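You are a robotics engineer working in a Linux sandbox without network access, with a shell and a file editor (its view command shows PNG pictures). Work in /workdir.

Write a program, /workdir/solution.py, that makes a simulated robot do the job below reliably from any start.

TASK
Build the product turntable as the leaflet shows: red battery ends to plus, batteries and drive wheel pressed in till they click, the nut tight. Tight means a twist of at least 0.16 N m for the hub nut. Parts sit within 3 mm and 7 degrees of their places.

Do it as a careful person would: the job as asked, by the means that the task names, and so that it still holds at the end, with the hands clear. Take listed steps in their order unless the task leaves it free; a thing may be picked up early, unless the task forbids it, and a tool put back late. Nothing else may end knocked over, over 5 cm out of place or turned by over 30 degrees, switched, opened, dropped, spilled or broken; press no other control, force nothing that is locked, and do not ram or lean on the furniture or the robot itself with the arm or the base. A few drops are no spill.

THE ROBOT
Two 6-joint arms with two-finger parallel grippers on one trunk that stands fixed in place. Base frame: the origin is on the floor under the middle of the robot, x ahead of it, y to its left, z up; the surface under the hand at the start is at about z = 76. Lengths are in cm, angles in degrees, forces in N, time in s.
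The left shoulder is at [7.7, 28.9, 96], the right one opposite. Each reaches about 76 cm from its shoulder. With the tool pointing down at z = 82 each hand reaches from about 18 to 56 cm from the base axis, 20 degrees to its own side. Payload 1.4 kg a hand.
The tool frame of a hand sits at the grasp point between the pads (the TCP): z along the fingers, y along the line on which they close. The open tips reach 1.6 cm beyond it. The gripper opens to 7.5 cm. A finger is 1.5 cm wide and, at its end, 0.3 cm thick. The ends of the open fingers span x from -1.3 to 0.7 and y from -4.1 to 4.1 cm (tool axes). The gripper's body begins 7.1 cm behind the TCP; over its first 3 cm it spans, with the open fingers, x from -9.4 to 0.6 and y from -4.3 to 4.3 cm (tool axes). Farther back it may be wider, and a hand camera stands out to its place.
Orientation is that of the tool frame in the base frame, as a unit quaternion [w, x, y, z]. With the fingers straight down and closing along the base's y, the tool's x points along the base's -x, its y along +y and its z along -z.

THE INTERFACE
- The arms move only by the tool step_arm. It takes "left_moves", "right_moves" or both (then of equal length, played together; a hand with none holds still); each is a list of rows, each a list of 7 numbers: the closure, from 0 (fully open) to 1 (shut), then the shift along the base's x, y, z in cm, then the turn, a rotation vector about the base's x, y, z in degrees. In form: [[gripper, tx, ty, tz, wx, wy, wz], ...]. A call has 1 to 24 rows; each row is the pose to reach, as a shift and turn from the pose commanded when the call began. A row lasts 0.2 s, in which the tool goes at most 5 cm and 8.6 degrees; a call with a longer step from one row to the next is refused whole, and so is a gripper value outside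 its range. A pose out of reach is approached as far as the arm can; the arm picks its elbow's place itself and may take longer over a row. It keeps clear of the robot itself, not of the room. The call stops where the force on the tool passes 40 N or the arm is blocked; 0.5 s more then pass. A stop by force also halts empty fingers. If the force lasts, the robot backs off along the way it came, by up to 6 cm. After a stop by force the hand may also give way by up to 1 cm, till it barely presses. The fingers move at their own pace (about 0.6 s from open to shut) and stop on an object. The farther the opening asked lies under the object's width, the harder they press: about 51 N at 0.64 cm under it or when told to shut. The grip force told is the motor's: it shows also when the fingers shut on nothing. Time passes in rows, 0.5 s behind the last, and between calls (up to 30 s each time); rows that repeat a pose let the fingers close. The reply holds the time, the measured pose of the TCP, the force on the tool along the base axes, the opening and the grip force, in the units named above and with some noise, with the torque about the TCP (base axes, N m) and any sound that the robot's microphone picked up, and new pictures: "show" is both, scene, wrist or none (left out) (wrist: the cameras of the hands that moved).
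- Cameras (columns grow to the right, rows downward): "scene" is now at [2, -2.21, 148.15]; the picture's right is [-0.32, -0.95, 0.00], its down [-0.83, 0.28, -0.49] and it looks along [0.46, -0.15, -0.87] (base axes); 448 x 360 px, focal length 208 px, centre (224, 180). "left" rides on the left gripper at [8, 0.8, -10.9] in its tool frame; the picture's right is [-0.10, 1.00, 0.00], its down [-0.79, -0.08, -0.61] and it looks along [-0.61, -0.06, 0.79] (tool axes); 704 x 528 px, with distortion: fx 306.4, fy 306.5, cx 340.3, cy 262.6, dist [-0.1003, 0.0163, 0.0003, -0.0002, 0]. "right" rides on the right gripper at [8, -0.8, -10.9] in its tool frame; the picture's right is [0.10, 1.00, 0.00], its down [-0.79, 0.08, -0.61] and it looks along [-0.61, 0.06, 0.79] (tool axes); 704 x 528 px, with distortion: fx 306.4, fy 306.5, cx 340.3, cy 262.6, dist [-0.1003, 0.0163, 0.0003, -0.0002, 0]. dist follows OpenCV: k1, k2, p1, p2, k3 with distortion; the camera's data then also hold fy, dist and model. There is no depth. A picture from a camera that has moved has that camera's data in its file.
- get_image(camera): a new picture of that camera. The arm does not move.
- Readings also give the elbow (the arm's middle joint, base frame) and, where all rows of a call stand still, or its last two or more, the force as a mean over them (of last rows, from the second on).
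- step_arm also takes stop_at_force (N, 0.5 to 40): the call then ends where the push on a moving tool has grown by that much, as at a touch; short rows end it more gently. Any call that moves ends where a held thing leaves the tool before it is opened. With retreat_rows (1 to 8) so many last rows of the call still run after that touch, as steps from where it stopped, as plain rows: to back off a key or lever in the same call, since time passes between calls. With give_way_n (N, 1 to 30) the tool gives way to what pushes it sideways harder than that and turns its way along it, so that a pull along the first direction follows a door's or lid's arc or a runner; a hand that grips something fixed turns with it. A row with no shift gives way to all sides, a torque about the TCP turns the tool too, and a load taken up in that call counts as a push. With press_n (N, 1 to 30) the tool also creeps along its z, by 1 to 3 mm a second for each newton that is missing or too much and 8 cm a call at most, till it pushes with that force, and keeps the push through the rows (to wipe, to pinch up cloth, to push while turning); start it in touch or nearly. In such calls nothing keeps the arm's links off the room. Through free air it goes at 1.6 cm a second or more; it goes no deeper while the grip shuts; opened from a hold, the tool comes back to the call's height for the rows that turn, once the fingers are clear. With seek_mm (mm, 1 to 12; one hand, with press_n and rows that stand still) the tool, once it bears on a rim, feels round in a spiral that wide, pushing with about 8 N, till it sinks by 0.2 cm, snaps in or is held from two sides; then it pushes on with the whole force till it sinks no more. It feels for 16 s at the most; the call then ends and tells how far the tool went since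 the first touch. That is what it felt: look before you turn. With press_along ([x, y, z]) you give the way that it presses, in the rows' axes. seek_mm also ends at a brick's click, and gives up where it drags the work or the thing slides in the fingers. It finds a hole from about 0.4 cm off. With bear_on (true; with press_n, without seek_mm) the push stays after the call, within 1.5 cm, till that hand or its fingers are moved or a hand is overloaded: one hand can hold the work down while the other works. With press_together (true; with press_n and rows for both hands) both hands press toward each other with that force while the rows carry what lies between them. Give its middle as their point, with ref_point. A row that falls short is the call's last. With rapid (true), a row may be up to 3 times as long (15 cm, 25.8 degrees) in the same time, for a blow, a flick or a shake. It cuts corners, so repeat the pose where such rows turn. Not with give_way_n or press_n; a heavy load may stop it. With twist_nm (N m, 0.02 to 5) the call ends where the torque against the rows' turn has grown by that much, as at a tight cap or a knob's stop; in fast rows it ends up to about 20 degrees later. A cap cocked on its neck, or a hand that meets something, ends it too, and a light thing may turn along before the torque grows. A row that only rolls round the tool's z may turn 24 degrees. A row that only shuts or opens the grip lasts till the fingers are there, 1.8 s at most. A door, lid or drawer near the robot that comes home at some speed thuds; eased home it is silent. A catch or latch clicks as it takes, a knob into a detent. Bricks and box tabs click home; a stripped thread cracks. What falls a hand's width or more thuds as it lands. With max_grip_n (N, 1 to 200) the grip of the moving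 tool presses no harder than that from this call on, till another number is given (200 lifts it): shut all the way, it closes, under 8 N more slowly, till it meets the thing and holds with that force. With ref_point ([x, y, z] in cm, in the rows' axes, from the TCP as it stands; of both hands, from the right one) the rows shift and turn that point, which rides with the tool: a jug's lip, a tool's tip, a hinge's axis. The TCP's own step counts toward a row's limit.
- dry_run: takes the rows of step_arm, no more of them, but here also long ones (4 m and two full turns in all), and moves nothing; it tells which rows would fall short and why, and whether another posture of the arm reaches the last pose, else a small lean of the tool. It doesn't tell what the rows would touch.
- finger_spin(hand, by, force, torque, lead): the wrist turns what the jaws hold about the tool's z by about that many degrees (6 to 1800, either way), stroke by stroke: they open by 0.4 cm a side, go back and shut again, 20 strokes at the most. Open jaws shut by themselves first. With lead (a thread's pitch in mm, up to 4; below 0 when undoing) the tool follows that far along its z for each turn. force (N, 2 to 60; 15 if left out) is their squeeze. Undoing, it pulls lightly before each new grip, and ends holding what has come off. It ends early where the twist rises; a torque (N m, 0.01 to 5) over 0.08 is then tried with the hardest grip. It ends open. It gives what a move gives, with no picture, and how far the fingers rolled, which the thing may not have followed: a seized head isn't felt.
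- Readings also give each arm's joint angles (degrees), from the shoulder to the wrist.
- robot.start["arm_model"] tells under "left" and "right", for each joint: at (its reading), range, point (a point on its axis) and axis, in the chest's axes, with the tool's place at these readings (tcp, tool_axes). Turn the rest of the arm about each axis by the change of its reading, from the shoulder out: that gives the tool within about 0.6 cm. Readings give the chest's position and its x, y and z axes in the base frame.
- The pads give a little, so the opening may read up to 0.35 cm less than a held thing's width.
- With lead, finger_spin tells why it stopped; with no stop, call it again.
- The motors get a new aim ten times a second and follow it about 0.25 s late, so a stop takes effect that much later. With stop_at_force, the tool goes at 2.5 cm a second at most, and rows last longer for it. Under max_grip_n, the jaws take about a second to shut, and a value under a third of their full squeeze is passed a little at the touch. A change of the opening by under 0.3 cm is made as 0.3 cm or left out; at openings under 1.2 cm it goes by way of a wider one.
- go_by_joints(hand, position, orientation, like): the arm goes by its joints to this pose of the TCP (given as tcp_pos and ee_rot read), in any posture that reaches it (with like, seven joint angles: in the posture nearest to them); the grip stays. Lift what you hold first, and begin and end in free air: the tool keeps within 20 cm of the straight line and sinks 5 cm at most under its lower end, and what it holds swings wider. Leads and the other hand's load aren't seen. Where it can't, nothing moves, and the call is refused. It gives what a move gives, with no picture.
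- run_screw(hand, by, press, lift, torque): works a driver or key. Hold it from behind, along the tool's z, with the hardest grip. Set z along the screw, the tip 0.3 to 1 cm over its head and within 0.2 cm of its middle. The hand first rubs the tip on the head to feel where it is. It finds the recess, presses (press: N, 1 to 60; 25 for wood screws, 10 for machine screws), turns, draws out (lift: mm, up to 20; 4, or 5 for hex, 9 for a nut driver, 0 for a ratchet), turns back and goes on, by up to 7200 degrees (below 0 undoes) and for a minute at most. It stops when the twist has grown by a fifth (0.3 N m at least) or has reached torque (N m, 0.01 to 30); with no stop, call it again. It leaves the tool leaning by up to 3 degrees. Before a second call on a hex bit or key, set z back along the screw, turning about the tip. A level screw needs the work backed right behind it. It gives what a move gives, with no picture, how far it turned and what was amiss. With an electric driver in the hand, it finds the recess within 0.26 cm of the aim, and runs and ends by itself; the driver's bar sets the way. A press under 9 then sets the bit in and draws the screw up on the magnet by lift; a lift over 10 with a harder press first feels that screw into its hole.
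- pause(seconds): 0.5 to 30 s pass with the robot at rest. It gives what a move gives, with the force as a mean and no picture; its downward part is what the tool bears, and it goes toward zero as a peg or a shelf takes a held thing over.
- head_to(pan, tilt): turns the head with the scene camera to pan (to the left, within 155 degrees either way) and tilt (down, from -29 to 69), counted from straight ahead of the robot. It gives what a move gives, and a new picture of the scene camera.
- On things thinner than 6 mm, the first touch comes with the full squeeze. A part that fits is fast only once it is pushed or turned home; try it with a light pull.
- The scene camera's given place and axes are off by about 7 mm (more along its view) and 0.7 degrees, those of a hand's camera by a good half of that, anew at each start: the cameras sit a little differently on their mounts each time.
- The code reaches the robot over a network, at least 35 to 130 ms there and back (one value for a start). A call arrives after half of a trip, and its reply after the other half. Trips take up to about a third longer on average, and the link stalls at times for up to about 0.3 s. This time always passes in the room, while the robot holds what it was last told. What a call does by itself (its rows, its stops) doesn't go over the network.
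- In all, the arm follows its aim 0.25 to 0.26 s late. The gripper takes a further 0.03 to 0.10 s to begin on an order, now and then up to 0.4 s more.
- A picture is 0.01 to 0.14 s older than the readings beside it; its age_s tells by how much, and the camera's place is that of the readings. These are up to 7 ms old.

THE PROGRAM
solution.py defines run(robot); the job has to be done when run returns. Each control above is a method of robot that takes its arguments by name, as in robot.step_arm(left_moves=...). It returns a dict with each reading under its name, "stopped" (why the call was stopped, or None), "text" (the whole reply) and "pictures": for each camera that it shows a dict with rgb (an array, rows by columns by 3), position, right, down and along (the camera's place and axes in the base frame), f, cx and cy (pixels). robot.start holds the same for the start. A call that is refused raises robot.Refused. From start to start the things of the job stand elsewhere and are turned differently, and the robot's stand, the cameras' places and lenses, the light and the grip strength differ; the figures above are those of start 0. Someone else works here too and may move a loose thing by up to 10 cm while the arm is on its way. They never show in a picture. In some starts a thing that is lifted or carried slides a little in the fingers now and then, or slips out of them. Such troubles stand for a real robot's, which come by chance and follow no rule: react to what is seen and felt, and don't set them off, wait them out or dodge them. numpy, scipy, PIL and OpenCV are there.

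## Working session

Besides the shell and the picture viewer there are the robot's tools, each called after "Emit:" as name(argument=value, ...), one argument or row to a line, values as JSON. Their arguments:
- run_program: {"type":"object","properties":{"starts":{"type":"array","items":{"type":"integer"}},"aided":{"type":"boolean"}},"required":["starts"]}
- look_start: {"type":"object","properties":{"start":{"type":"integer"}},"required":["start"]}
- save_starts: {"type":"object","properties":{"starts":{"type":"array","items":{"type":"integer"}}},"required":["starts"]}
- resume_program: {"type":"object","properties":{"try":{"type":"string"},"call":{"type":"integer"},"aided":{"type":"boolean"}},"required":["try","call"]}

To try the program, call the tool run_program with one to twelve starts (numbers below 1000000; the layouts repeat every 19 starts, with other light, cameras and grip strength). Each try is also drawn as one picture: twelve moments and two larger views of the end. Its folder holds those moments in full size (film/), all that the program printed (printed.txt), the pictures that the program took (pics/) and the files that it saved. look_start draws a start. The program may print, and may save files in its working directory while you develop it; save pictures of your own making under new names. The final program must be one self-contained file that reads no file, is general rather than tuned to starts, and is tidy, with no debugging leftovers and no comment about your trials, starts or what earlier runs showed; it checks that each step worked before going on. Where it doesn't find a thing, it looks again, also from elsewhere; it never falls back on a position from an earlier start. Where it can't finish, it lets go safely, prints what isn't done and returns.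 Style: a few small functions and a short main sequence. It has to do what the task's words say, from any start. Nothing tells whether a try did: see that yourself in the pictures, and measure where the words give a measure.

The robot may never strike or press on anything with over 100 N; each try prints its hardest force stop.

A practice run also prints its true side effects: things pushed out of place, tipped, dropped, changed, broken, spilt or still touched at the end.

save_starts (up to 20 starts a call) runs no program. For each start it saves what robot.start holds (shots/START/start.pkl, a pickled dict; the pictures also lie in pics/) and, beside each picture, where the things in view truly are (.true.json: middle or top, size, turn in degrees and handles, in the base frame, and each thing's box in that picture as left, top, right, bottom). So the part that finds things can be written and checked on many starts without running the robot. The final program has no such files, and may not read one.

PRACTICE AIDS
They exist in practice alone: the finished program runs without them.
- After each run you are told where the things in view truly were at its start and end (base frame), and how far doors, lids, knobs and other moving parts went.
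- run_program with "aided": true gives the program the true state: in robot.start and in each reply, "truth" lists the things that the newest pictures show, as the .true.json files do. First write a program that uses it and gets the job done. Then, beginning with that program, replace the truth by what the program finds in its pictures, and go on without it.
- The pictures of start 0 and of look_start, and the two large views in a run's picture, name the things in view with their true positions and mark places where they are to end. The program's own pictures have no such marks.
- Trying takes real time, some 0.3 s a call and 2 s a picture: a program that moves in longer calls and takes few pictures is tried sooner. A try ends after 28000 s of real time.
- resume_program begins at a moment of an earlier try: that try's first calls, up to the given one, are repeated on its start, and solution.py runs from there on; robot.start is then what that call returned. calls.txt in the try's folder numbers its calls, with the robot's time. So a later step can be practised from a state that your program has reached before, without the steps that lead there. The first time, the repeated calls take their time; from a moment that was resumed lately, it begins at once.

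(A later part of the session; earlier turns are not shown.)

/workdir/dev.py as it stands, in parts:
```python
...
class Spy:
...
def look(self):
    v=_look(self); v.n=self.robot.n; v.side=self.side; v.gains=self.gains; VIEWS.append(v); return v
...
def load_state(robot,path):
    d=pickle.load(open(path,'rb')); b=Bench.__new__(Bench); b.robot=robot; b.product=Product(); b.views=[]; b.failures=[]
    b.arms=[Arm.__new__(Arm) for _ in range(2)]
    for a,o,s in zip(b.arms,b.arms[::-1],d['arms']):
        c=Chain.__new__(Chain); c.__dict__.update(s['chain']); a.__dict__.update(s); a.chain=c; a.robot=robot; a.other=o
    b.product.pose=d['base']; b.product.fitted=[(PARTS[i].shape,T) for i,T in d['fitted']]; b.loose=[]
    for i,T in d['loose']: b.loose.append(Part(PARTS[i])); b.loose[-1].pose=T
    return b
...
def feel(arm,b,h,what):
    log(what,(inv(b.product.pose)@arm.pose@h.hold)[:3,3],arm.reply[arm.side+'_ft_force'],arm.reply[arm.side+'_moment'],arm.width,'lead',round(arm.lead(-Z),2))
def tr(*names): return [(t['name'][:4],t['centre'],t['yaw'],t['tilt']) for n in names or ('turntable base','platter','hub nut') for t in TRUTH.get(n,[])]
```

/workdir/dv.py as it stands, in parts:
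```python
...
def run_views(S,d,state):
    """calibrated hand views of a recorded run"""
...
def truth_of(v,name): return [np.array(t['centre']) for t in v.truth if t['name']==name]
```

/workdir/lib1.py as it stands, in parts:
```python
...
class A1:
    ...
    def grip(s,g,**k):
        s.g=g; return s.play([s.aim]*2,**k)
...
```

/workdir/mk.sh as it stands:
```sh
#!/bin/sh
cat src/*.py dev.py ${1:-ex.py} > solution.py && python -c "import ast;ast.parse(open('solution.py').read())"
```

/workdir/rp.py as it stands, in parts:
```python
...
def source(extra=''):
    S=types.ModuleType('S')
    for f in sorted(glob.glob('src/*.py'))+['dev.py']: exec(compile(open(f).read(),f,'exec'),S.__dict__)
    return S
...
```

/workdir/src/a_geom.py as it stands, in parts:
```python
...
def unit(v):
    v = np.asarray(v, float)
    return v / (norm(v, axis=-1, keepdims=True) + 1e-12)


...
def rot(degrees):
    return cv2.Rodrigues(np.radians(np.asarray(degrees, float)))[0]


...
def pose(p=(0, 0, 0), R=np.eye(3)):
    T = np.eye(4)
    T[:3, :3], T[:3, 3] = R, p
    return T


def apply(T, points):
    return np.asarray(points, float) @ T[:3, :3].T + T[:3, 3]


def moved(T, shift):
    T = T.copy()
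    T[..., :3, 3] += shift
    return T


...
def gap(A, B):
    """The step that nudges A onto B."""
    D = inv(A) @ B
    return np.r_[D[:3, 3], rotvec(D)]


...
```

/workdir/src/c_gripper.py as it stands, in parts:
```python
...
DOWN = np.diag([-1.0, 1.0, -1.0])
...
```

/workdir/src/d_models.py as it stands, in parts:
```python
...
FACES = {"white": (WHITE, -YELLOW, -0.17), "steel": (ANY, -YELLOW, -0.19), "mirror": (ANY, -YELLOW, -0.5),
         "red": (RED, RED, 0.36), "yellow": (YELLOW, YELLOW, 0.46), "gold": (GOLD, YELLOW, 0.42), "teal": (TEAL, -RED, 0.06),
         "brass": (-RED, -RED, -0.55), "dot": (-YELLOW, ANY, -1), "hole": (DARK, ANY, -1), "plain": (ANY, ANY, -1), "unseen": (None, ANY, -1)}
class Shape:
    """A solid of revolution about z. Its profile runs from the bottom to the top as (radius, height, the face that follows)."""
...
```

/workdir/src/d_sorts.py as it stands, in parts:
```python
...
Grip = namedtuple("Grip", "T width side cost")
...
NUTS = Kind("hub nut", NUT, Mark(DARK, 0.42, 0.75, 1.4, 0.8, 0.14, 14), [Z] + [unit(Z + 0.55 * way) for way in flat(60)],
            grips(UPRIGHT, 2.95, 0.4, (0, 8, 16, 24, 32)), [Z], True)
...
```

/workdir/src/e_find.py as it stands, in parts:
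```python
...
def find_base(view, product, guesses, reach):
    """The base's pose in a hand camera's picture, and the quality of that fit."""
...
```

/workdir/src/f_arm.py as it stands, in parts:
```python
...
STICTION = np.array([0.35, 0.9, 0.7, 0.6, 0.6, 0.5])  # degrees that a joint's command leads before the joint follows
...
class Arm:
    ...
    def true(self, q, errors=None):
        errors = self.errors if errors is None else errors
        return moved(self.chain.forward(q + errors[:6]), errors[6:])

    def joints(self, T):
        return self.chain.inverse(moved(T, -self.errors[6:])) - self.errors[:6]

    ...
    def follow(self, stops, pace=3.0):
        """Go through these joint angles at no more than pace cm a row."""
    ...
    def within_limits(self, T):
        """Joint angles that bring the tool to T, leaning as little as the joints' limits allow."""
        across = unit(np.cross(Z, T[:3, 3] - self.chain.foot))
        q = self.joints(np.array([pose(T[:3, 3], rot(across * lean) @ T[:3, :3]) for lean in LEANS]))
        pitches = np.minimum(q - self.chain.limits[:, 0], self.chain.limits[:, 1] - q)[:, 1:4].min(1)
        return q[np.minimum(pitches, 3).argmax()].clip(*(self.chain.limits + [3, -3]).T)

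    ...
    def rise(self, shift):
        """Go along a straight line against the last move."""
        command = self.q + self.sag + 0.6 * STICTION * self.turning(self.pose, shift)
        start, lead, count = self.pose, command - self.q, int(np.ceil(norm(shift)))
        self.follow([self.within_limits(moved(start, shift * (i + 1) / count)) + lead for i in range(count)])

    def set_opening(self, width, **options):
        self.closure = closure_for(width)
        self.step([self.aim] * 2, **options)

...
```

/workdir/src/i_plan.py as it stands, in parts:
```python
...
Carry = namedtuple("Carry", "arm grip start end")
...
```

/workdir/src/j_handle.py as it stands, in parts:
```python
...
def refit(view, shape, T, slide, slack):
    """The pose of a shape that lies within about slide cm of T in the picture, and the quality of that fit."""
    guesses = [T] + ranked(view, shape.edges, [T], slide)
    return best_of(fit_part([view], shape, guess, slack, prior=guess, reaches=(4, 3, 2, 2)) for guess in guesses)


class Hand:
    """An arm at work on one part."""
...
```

```bash
cd /workdir && cut -c1-200 runs/024_start0/log.txt
```

```text
[2] base 0.6963407538030305 [ 0.14  0.02  0.23 -0.05 -0.03  0.11]
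[2] STATE nut call 2
[5] base 0.7646337447910084 [ 0.02  0.14  0.04  0.23 -0.06 -1.73]
[6] tip [5.94 5.95] [1.0, 0.4, 1.2] 0.5
[7] tip [5.73 5.74] [-0.4, -0.7, 0.6] 0.49
[8] tip [5.46 5.47] [-2.0, 0.0, 0.5] 0.42
[9] tip [5.34 5.34] [0.3, -0.7, 1.1] 0.5
[10] tip [5.14 5.15] [-0.4, -0.5, 1.7] 0.5
[11] tip [5.12 5.13] [1.2, -0.4, 2.3] 0.68
[12] tip [5.11 5.12] [-0.5, 0.2, 4.7] 0.87
[13] tip [5.1 5.1] [-0.9, 0.8, 6.6] 1.06
[14] tip [5.09 5.09] [1.3, 0.9, 7.8] 1.25
[15] base 0.780179755340041 [-0.01 -0.03 -0.06 -0.35  0.25 -0.01]
[15] tip [5.19 5.17]
[16] plan plinth to 1 arm right grip 6 0.6387841380207057 0.3786401891370157 total 7.0174243271577215
[18] inspect plinth 2.0259452353720753 [(array([55.04, -4.22, 79.2 ]), array([ 0., -0.,  1.]), 0.63)]
[20] inspect plinth 1.6579060328563267 [(array([55.77, -3.37, 78.35]), array([-0.06, -0.06,  1.  ]), 0.4)]
[20] fused [54.99 -4.15 79.33] [-0.02 -0.01  1.  ] 0.6665665613780162
[20] plan plinth to 1 arm right grip 6 0.501197234498383 0.3786401891370157 total 6.879837423635399
[22] see_part 0.9987222363388509 [-0.14 -0.02 -0.01] 0.4984856968800345
[26] see_part 0.9983677947604986 [ 0.17 -0.26 -0.  ] 0.17139335803292943
[28] see_part 0.9884884751242318 [-0.05  0.03 -0.02] 2.2705547131632504
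[28] at part [-0.03 -0.13 -0.04 -0.07  2.24  0.38]
[29] width 5.36 5.4 12.0
[31] hold 0.9720662797930469 [ 0.04 -0.    0.38 -0.03 -2.36 -0.  ] [-0.3 -0.   1.4]
[33] hold 0.9460510353025922 [ 0.01  0.   -0.08  0.08 -0.26 -0.  ] [-0.34 -0.    1.47]
[33] base 0.9833994269468458 [0.13 0.03 0.11 0.22 0.21 0.01]
[33] miss [-0.19  0.45  1.11] [-1.29  1.19 -0.03]
[36] hold 0.9604932585915302 [-0.    0.    0.    0.1   0.01 -0.  ] [-0.33  0.    1.47]
[36] base 0.8807160011056456 [ 0.05 -0.11 -0.09 -0.47 -0.    0.04]
[36] miss [0.02 0.03 0.06] [-0.48 -0.21 -0.  ]
[36] STATE hover call 36
[37] push [(array([ 0.1,  0.1, 10.5]), 149.0, 0)] [-0.1   0.14 10.37] [0.4, -0.2, 0.3] [-0.03, 0.06, 0.03] 5.36 lead 0.64
[38] push [(array([ 0.1,  0.1, 10. ]), 149.0, 0)] [-0.16  0.13  9.84] [0.5, -1.3, -0.1] [-0.03, 0.02, 0.0] 5.36 lead 0.71
[39] push [(array([0.1, 0.1, 9.2]), 149.0, 0)] [-0.1   0.12  9.05] [-2.3, -1.4, 0.7] [-0.01, 0.03, 0.01] 5.36 lead 0.52
[40] push [(array([-0. ,  0.2,  8.6]), 149.0, 0)] [-0.17  0.21  8.46] [2.2, 2.6, 0.3] [0.0, 0.1, 0.0] 5.36 lead 0.53
[41] push [(array([-0. ,  0.2,  8.5]), 149.0, 1)] [-0.15  0.24  8.34] [-1.4, -1.8, 3.3] [0.08, 0.17, -0.05] 5.36 lead 1.0
[42] push [(array([-0. ,  0.2,  8.5]), 149.0, 1)] [-0.18  0.23  8.31] [0.8, 0.9, 6.4] [0.03, 0.23, -0.02] 5.36 lead 1.57
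[43] push [(array([0.1, 0.2, 8.5]), 150.0, 1)] [-0.05  0.33  8.27] [-0.4, 1.5, 8.1] [-0.02, 0.28, -0.05] 5.36 lead 2.13
[44] eased [0.17 0.25 8.39] [-2.9, -2.7, -0.9] [-0.03, -0.12, 0.01] 5.36 lead 0.32
[45] hold 0.9430928095317919 [-0.01 -0.01  0.06  0.02 -0.54  0.  ] [-0.3  -0.    1.42]
[45] base 0.8245128951844818 [ 0.21  0.07  0.01 -0.28 -0.56 -0.  ]
[45] seen [ 0.04  0.15  8.45 -0.01 -0.02  1.  ] [(array([0.1, 0.2, 8.5]), 150.0, 0)]
[48] after [(array([0., 0., 7.]), 147.0, 0)] [{'name': 'plinth', 'centre': [40.9, -11.5, 83.8], 'size': [5.4, 5.4, 4.3], 'yaw': 56.0, 'tilt': 0, 'foot_top_z': [81.7, 86.0]}]
```

```bash
cd /workdir
grep -n "push\|eased\|after" runs/017_start0/log.txt | sed -n 1,48p | cut -c1-130
cat > ex.py <<'E'
def stroke(arm,P,degrees,sink,T0=None):
    T0=arm.true(arm.aim-arm.sag) if T0 is None else T0; n=int(np.ceil(abs(degrees)/7.8))
    qs=np.array([arm.within_limits(P@pose(-Z*sink*i/n,rot(Z*-degrees*i/n))@inv(P)@T0) for i in range(n+1)])
    arm.follow(list((qs+arm.sag)[1:]))
def nudge(arm,T):
    q=arm.joints(T); arm.follow([q+arm.sag+0.7*STICTION*np.clip((q-arm.q)/0.15,-1,1)])
def run(robot):
    b=load_state(Spy(robot),'/workdir/runs/023_start0/state_s11.pkl')
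    N=pickle.load(open('/workdir/runs/021_start0/nut.pkl','rb'))
    part=[p for p in b.loose if p.kind is NUTS][0]; arm=b.arms[1]; grip=Grip(pose(Z*1.2,DOWN),2.9,None,0)
    h=Hand(b,part,Carry(arm,grip,N,None)); h.hold=inv(grip.T)
    down=-b.product.pose[:3,2]; R=N[:3,:3]; z=7.9
    for k,force in enumerate((20,20,30,45)):
        if k:
            arm.set_opening(6)
            stroke(arm,b.product.pose,-span,0,pose(apply(b.product.pose,Z*(z+1)),R@rot(Z*-span))@grip.T)
        goal=pose(apply(b.product.pose,Z*z),R)@grip.T
        nudge(arm,moved(goal,Z*.8)); nudge(arm,goal)
        arm.set_opening(0,max_grip_n=force); feel(arm,b,h,f'{k} shut {arm.reply["right_grip_force"]}')
        cuts=[0,140,160,180] if k==0 else [0,4,8,16,30,45]; span=cuts[-1]
        for a0,a1 in zip(cuts,cuts[1:]):
            stroke(arm,b.product.pose,a1-a0,.0,moved(pose(apply(b.product.pose,Z*z),R@rot(Z*-a0))@grip.T,down*.2)); feel(arm,b,h,f'   {a1} {[(t[1][2],t[2]) for t in tr()]} lag {gap(arm.pose,arm.true(arm.aim-arm.sag))[5]:.1f} {arm.reply.get("heard")}')
    arm.set_opening(6)
    arm.rise(Z*4); arm.look()
E
./mk.sh
```

```text
21:[53] push [-1.2   2.7   2.66] [-0.2, -0.6, 1.5] [0.05, 0.04, 0.05] 1.28 lead 0.61
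22:[54] push [-1.2   2.71  2.51] [0.5, -0.9, 4.4] [0.04, 0.08, 0.04] 1.28 lead 1.16
23:[55] push [-1.21  2.72  2.32] [1.7, -1.3, 6.5] [0.02, 0.05, 0.01] 1.28 lead 1.65
25:[56] push [-1.23  2.7   2.  ] [-0.3, -2.4, 6.1] [0.05, 0.02, 0.03] 1.28 lead 2.03
26:[57] eased [-1.19  2.64  2.04] [-4.3, -2.4, 1.1] [0.06, -0.09, 0.06] 1.28 lead 0.25
31:[61] after [(array([-1.2,  2.7,  2. ]), -1.0, 5)]
53:[87] push [-1.26 -2.69  2.88] [0.2, -0.1, 1.2] [0.0, 0.05, 0.01] 1.29 lead 0.5
54:[88] push [-1.24 -2.7   2.62] [-0.4, -1.4, 4.1] [-0.01, 0.1, 0.03] 1.29 lead 0.94
55:[89] push [-1.22 -2.68  2.49] [0.2, 0.9, 6.1] [0.07, 0.07, 0.03] 1.29 lead 1.51
57:[90] push [-1.24 -2.69  2.01] [-0.2, 0.1, 7.6] [0.04, 0.12, -0.01] 1.29 lead 1.73
58:[91] eased [-1.13 -2.71  2.11] [0.3, 0.4, 1.1] [0.02, -0.03, 0.0] 1.29 lead 0.3
63:[95] after [(array([-1.25,  2.78,  2.  ]), -1.0, 5), (array([-1.15, -2.62,  2.  ]), 1.0, 2)]
85:[123] push [ 5.96 -0.03  2.76] [-0.2, -0.6, 1.1] [0.0, 0.06, 0.07] 2.35 lead 0.51
86:[124] push [5.96 0.   2.08] [1.9, -0.6, 3.1] [0.02, 0.1, 0.05] 2.35 lead 0.53
87:[125] push [5.94 0.01 2.03] [-3.6, -4.0, 9.6] [0.05, 0.02, 0.11] 2.35 lead 1.18
88:[126] push [5.94 0.01 1.98] [-7.5, -4.1, 16.4] [0.07, -0.02, 0.05] 2.35 lead 1.82
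89:[127] push [5.93 0.08 1.85] [-10.1, -3.9, 19.0] [-0.1, 0.02, -0.05] 2.35 lead 2.39
90:[128] push [5.92 0.1  1.76] [-13.9, -7.2, 29.2] [0.01, 0.03, 0.07] 2.35 lead 2.99
91:[129] eased [5.93 0.09 1.87] [-3.0, -1.7, 1.0] [0.04, -0.06, 0.03] 2.35 lead 0.33
96:[133] after [(array([5.9, 0. , 2.4]), 17.0, 0)]
118:[164] push [5.92 0.09 4.53] [-1.1, -0.8, 1.5] [0.03, 0.07, 0.01] 2.55 lead 0.76
119:[165] push [5.93 0.06 3.88] [-0.6, -0.3, 4.1] [0.05, 0.0, 0.03] 2.55 lead 0.8
120:[166] push [5.9  0.09 3.82] [0.9, -0.6, 6.5] [0.08, 0.08, 0.01] 2.55 lead 1.44
121:[167] push [5.9  0.08 3.79] [0.7, 0.6, 8.9] [0.08, 0.05, -0.03] 2.55 lead 2.11
122:[168] push [5.93 0.05 3.76] [4.5, 1.5, 11.8] [0.09, 0.03, 0.05] 2.55 lead 2.78
124:[169] push [5.97 0.08 3.64] [2.4, 0.5, 15.7] [0.1, 0.06, -0.03] 2.55 lead 3.36
125:[170] eased [ 5.97 -0.09  3.83] [0.8, 0.4, 2.9] [0.03, -0.09, 0.01] 2.55 lead 0.4
130:[174] after [(array([5.9, 0. , 3.7]), 245.0, 0)]
152:[199] push [2.74 5.28 4.19] [0.2, -0.2, 1.0] [0.0, 0.04, 0.04] 1.72 lead 0.51
153:[200] push [2.81 5.33 3.65] [-1.0, -1.3, 4.5] [0.05, 0.05, 0.03] 1.72 lead 0.67
154:[201] push [2.76 5.29 3.64] [0.8, 0.1, 6.6] [0.04, 0.11, 0.02] 1.72 lead 1.35
155:[202] push [2.74 5.28 3.62] [2.7, 1.4, 10.3] [0.03, 0.15, 0.05] 1.72 lead 2.03
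156:[203] eased [2.72 5.28 3.7 ] [4.5, 0.7, 2.9] [0.07, 0.07, 0.03] 1.72 lead 0.28
161:[207] after [(array([2.71, 5.25, 3.4 ]), 62.0, 5)]
183:[241] push [-5.96  0.    4.33] [0.8, 0.2, 1.0] [0.0, 0.04, -0.01] 1.7 lead 0.86
184:[242] push [-5.96 -0.04  3.6 ] [1.1, -0.2, 1.2] [0.04, 0.07, -0.02] 1.7 lead 0.83
185:[243] push [-5.92 -0.02  3.46] [3.0, -2.7, 6.3] [0.1, 0.11, -0.04] 1.7 lead 1.39
186:[244] push [-5.93 -0.05  3.42] [3.6, -1.2, 9.0] [0.14, 0.19, 0.01] 1.7 lead 2.05
187:[245] eased [-6.03 -0.03  3.56] [-0.8, 1.4, 0.6] [0.01, 0.04, -0.02] 1.7 lead 0.35
192:[249] after [(array([2.71, 5.25, 3.4 ]), 62.0, 5), (array([-6. , -0.1,  3.4]), 0.0, 37)]
214:[276] push [ 2.73 -5.21  4.29] [-0.8, -1.8, 1.6] [-0.01, 0.05, -0.02] 1.72 lead 0.47
215:[277] push [ 2.71 -5.15  3.82] [0.1, 0.0, 4.3] [0.06, 0.0, 0.0] 1.72 lead 0.69
216:[278] push [ 2.71 -5.16  3.78] [-2.2, -1.0, 9.0] [0.03, -0.11, 0.02] 1.72 lead 1.35
217:[279] push [ 2.7  -5.15  3.77] [-0.9, -1.0, 13.6] [0.1, -0.08, 0.05] 1.72 lead 2.03
218:[280] eased [ 2.73 -5.19  3.84] [-1.5, -0.7, 1.6] [0.06, -0.09, -0.02] 1.72 lead 0.29
223:[284] after [(array([ 2.79, -5.35,  3.4 ]), 119.0, 7), (array([2.71, 5.25, 3.4 ]), 62.0, 5), (array([-6. , -0.1,  3.4]), 0.0, 
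```

Emit:
resume_program(
  try="023_start0",
  call=449,
  aided=true,
)

```text
start 0: the program ran to its end; ended at 831 s after 39 calls; force stops 0; side effects: none; picture: runs/025_start0/film.png
truly, at the start (base frame, cm): turntable base middle [41.5, -11.7, 80.7], turned -91.0 degrees; roller middle [29.9, 8.8, 77.8], turned -118.0 degrees; roller middle [36.4, 0.4, 78.4], turned -101.0 degrees; roller middle [43.0, 1.8, 78.5], turned 127.0 degrees; motor middle [44.8, 13.9, 78.4], turned -25.0 degrees; platter middle [37.9, -41.4, 78.2], turned 21.0 degrees; plinth middle [54.5, -5.6, 78.9], turned 80.0 degrees; battery middle [55.4, -23.7, 77.5], turned 148.0 degrees; battery middle [55.0, -13.6, 77.5], turned 97.0 degrees; drive wheel middle [40.2, 10.5, 77.3], turned 69.0 degrees; hub nut middle [51.3, 13.8, 77.5], turned -80.0 degrees; ribbed parts board middle [42.6, 3.3, 77.2], turned -91.0 degrees; birch work board middle [43.4, -14.0, 76.4], turned -91.0 degrees; table tripod middle [60.1, -67.8, 94.2], turned -90.0 degrees; mobile phone middle [55.3, -75.5, 108.4], turned -112.0 degrees; demonstration ear block middle [56.5, 38.4, 78.1], turned -90.0 degrees
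truly, at the end (base frame, cm): turntable base middle [40.6, -11.0, 80.7], turned -133.0 degrees; platter middle [40.6, -11.1, 81.7], turned 4.0 degrees; plinth middle [54.5, -5.6, 78.9], turned 80.0 degrees; hub nut middle [40.6, -11.0, 84.1], turned -156.0 degrees; birch work board middle [43.4, -14.0, 76.4], turned -91.0 degrees; ribbed parts board middle [42.7, 3.3, 77.2], turned -91.0 degrees; turntable leaflet middle [75.0, -2.2, 89.3], turned -96.0 degrees; demonstration ear block middle [56.5, 38.4, 78.1], turned -90.0 degrees
```

```bash
cd /workdir && cut -c1-200 runs/025_start0/log.txt
```

```text
[3] 0 shut 17.4 [ 0.01 -0.07  7.89] [0.7, 0.0, 0.6] [-0.01, 0.1, 0.02] 2.81 lead -0.01
[4]    140 [(80.7, -91.0), (81.7, 47.0), (84.1, -80.0)] lag 0.9 None [0.32 0.29 7.97] [5.8, 1.2, 4.1] [0.03, 0.0, 0.08] 2.81 lead 0.26
[5]    160 [(80.7, -91.0), (81.7, 47.0), (84.1, -100.0)] lag 1.8 None [0.3  0.21 7.94] [4.5, -0.8, 2.4] [0.1, 0.1, 0.21] 2.81 lead 0.23
[6]    180 [(80.7, -91.0), (81.7, 47.0), (84.1, -114.0)] lag 3.0 None [0.4  0.25 7.9 ] [3.3, -0.5, 3.0] [0.09, -0.06, 0.31] 2.84 lead 0.19
[11] 1 shut 17.6 [ 0.07 -0.08  7.6 ] [-0.4, -0.4, 1.2] [0.05, 0.03, 0.04] 2.87 lead 0.3
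[12]    4 [(80.7, -91.0), (81.7, 47.0), (84.1, -114.0)] lag 1.7 None [0.19 0.01 7.6 ] [-4.9, -4.4, -0.4] [-0.05, -0.12, 0.2] 2.91 lead -0.11
[13]    8 [(80.7, -91.0), (81.7, 47.0), (84.1, -114.0)] lag 1.7 None [ 0.13 -0.02  7.66] [-1.9, -1.7, -0.8] [-0.05, 0.05, 0.25] 2.92 lead -0.05
[14]    16 [(80.7, -91.0), (81.7, 47.0), (84.1, -114.0)] lag 1.3 None [ 0.09 -0.01  7.65] [-0.7, -0.9, -1.3] [0.01, 0.12, 0.13] 2.91 lead -0.05
[15]    30 [(80.7, -91.0), (81.7, 47.0), (84.1, -114.0)] lag 1.8 None [-0.11 -0.    7.67] [-4.1, -1.9, -1.5] [0.0, -0.01, 0.22] 2.79 lead -0.03
[16]    45 [(80.7, -91.0), (81.7, 47.0), (84.1, -114.0)] lag 1.8 None [-0.44  0.13  7.7 ] [-2.3, -0.7, -1.3] [0.03, 0.08, 0.06] 2.75 lead 0.01
[21] 2 shut 29.7 [0.17 0.   7.66] [1.0, 1.2, 2.1] [0.02, 0.06, 0.03] 2.86 lead 0.35
[22]    4 [(80.7, -91.0), (81.7, 46.0), (84.1, -114.0)] lag 2.4 None [ 0.24 -0.03  7.65] [-3.7, -2.9, -1.9] [0.08, 0.06, 0.4] 2.87 lead -0.06
[23]    8 [(80.7, -91.0), (81.7, 46.0), (84.1, -114.0)] lag 2.7 None [ 0.2  -0.02  7.67] [-3.7, -3.1, -2.1] [0.02, 0.01, 0.35] 2.89 lead -0.04
[24]    16 [(80.7, -91.0), (81.7, 46.0), (84.1, -114.0)] lag 2.3 None [0.18 0.   7.71] [-1.7, -1.3, -1.9] [-0.13, 0.12, 0.22] 2.89 lead 0.01
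[25]    30 [(80.7, -91.0), (81.7, 46.0), (84.1, -114.0)] lag 2.1 None [-0.02 -0.02  7.74] [-4.6, -4.4, -1.9] [0.08, 0.02, 0.29] 2.79 lead 0.04
[26]    45 [(80.7, -94.0), (81.7, 44.0), (84.1, -117.0)] lag 3.3 None [-0.27  0.07  7.73] [-3.0, -1.6, -2.0] [-0.06, 0.18, 0.33] 2.82 lead 0.03
[31] 3 shut 43.1 [ 0.07 -0.12  7.82] [-1.0, -1.4, 0.4] [0.0, 0.06, 0.06] 2.82 lead 0.56
[32]    4 [(80.7, -95.0), (81.7, 43.0), (84.1, -118.0)] lag 2.4 None [ 0.17 -0.07  7.83] [-5.2, -5.1, -0.6] [0.06, -0.18, 0.29] 2.82 lead 0.13
[33]    8 [(80.7, -98.0), (81.7, 39.0), (84.1, -121.0)] lag 2.7 None [ 0.09 -0.02  7.86] [-0.6, -1.7, -0.8] [0.01, -0.03, 0.47] 2.82 lead 0.15
[34]    16 [(80.7, -106.0), (81.7, 32.0), (84.1, -129.0)] lag 2.4 None [0.06 0.02 7.84] [-4.3, -4.0, -1.0] [0.07, 0.08, 0.4] 2.82 lead 0.14
[35]    30 [(80.7, -119.0), (81.7, 19.0), (84.1, -142.0)] lag 3.4 None [-0.11 -0.12  7.83] [-3.5, -1.2, 0.6] [0.01, -0.05, 0.4] 2.84 lead 0.13
[36]    45 [(80.7, -133.0), (81.7, 4.0), (84.1, -156.0)] lag 3.4 None [-0.29 -0.16  7.87] [-4.5, -1.1, -0.6] [0.02, -0.06, 0.47] 2.84 lead 0.18
```

```bash
cd /workdir
cat > t18.py <<'E'
from dv import *
S=source(); norm=np.linalg.norm; inv=np.linalg.inv
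S.FACES['knurl']=(S.DARK,S.ANY,-1); S.FACES['bore']=(S.ANY,S.ANY,-1)
cases=[]
def load(d,st):
    b,views=run_views(S,d,st); b.product.fitted=[(S.PLATTER,S.pose(S.Z*4.9))]
    return b,views
for d in('runs/019_start0','runs/020_start0'):
    b,views=load(d,'runs/018_start0/state_8.pkl')
    for v in views:
        if v.i<=14 and v.width>3.2: cases.append(('board',v,S.pose([50.65,15.35,77.65])))
for d,st in(('runs/020_start0','runs/018_start0/state_8.pkl'),('runs/021_start0','runs/020_start0/state_hover.pkl'),('runs/023_start0','runs/022_start0/state_s2.pkl'),('runs/024_start0','runs/023_start0/state_s12.pkl')):
    b,views=load(d,st)
    for v in views:
        t=truth_of(v,'hub nut'); B=truth_of(v,'turntable base')
        if t and B and norm((t[0]-B[0])[:2])<1 and v.i<(3 if '024' in d else 40):
            T,q=S.find_base(v,b.product,[b.product.pose],1.5)
            cases.append(('held' if v.width<3 else 'stud',v,S.pose(T[:3,3]+t[0]-B[0]*[1,1,0]-[0,0,76.8],T[:3,:3])))
def mk(*top): return S.Shape("steel",(0,-0.75,"hole"),(0.43,-0.75,"steel"),(1.43,-0.75,"unseen"),*top,(0,0.75))
models={'now':S.NUT,
 'dual':mk((1.48,.62,"knurl"),(1.39,.68,"steel"),(.43,.75,"bore")),
 'dual2':mk((1.48,.62,"plain"),(1.47,.63,"knurl"),(1.37,.7,"steel"),(.43,.75,"bore")),
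 'dark':mk((1.48,.6,"knurl"),(1.44,.64,"unseen"),(1.3,.75,"steel"),(.43,.75,"bore")),
 'any':mk((1.47,.6,"plain"),(1.44,.64,"unseen"),(1.3,.75,"steel"),(.43,.75,"bore"))}
for name,sh in models.items():
    out={}
    for kind,v,T0 in cases:
        h=v.hidden.copy(); v.hidden[:]=0; T=T0
        for _ in range(2): T,q=S.refit(v,sh,T,.6,[.2,.2,.2,1,1,1])
        v.hidden=h; ray=S.unit((T0-v.T)[:3,3]); e=(T-T0)[:3,3]
        out.setdefault(kind,[]).append((e@ray,q))
    print(name); [print('  ',k,np.array(x)[:,0].round(1),'q',np.array(x)[:,1].min().round(2),np.median(np.array(x)[:,1]).round(2)) for k,x in out.items()]
E
python t18.py
```

```text
now
   board [-0.3 -0.3  0.4  0.4  0.  -0.3 -0.2 -0.1 -0.1 -0.1] q 0.64 0.83
   held [-0.1 -0.1 -0.1  0.   0.1  0.1] q 0.58 0.63
   stud [-0.3  0.4  0.  -0.1 -0.  -0.   0.1] q 0.64 0.66
dual
   board [-0.2 -0.3  0.1  0.1 -0.1 -0.2 -0.3 -0.2 -0.4 -0.1] q 0.34 0.47
   held [-0.  0. -0.  0.  0.  0.] q 0.35 0.45
   stud [-0.  -0.  -0.2 -0.2 -0.1 -0.2 -0.1] q 0.36 0.4
dual2
   board [-0.2 -0.3  0.  -0.1  0.  -0.2 -0.2 -0.1 -0.1 -0.2] q 0.27 0.44
   held [-0.1 -0.1 -0.2 -0.1 -0.1 -0. ] q 0.47 0.55
   stud [ 0.1 -0.2  0.3  0.2  0.3  0.3  0.3] q 0.44 0.48
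dark
   board [ 0.1  0.1 -0.  -0.   0.   0.1  0.1  0.   0.1  0.1] q 0.17 0.44
   held [-0.1 -0.  -0.1 -0.  -0.   0. ] q 0.71 0.87
   stud [-0.1 -0.2 -0.2 -0.2 -0.2 -0.2 -0.1] q 0.45 0.77
any
   board [0.  0.1 0.3 0.4 0.2 0.  0.1 0.2 0.2 0.2] q 0.65 0.79
   held [-0.1 -0.1 -0.1 -0.1 -0.1 -0.1] q 0.68 0.86
   stud [-0.1  0.1 -0.2 -0.3 -0.2 -0.2 -0.2] q 0.69 0.79
```

```bash
cd /workdir; wc -l src/*.py dev.py ex.py
```

```text
   87 src/a_geom.py
  194 src/b_view.py
   54 src/c_chain.py
   50 src/c_gripper.py
  116 src/d_models.py
   50 src/d_sorts.py
  117 src/e_find.py
  174 src/f_arm.py
   63 src/g_calibrate.py
   87 src/h_bench.py
   41 src/i_plan.py
   83 src/j_handle.py
   61 dev.py
   24 ex.py
 1201 total
```

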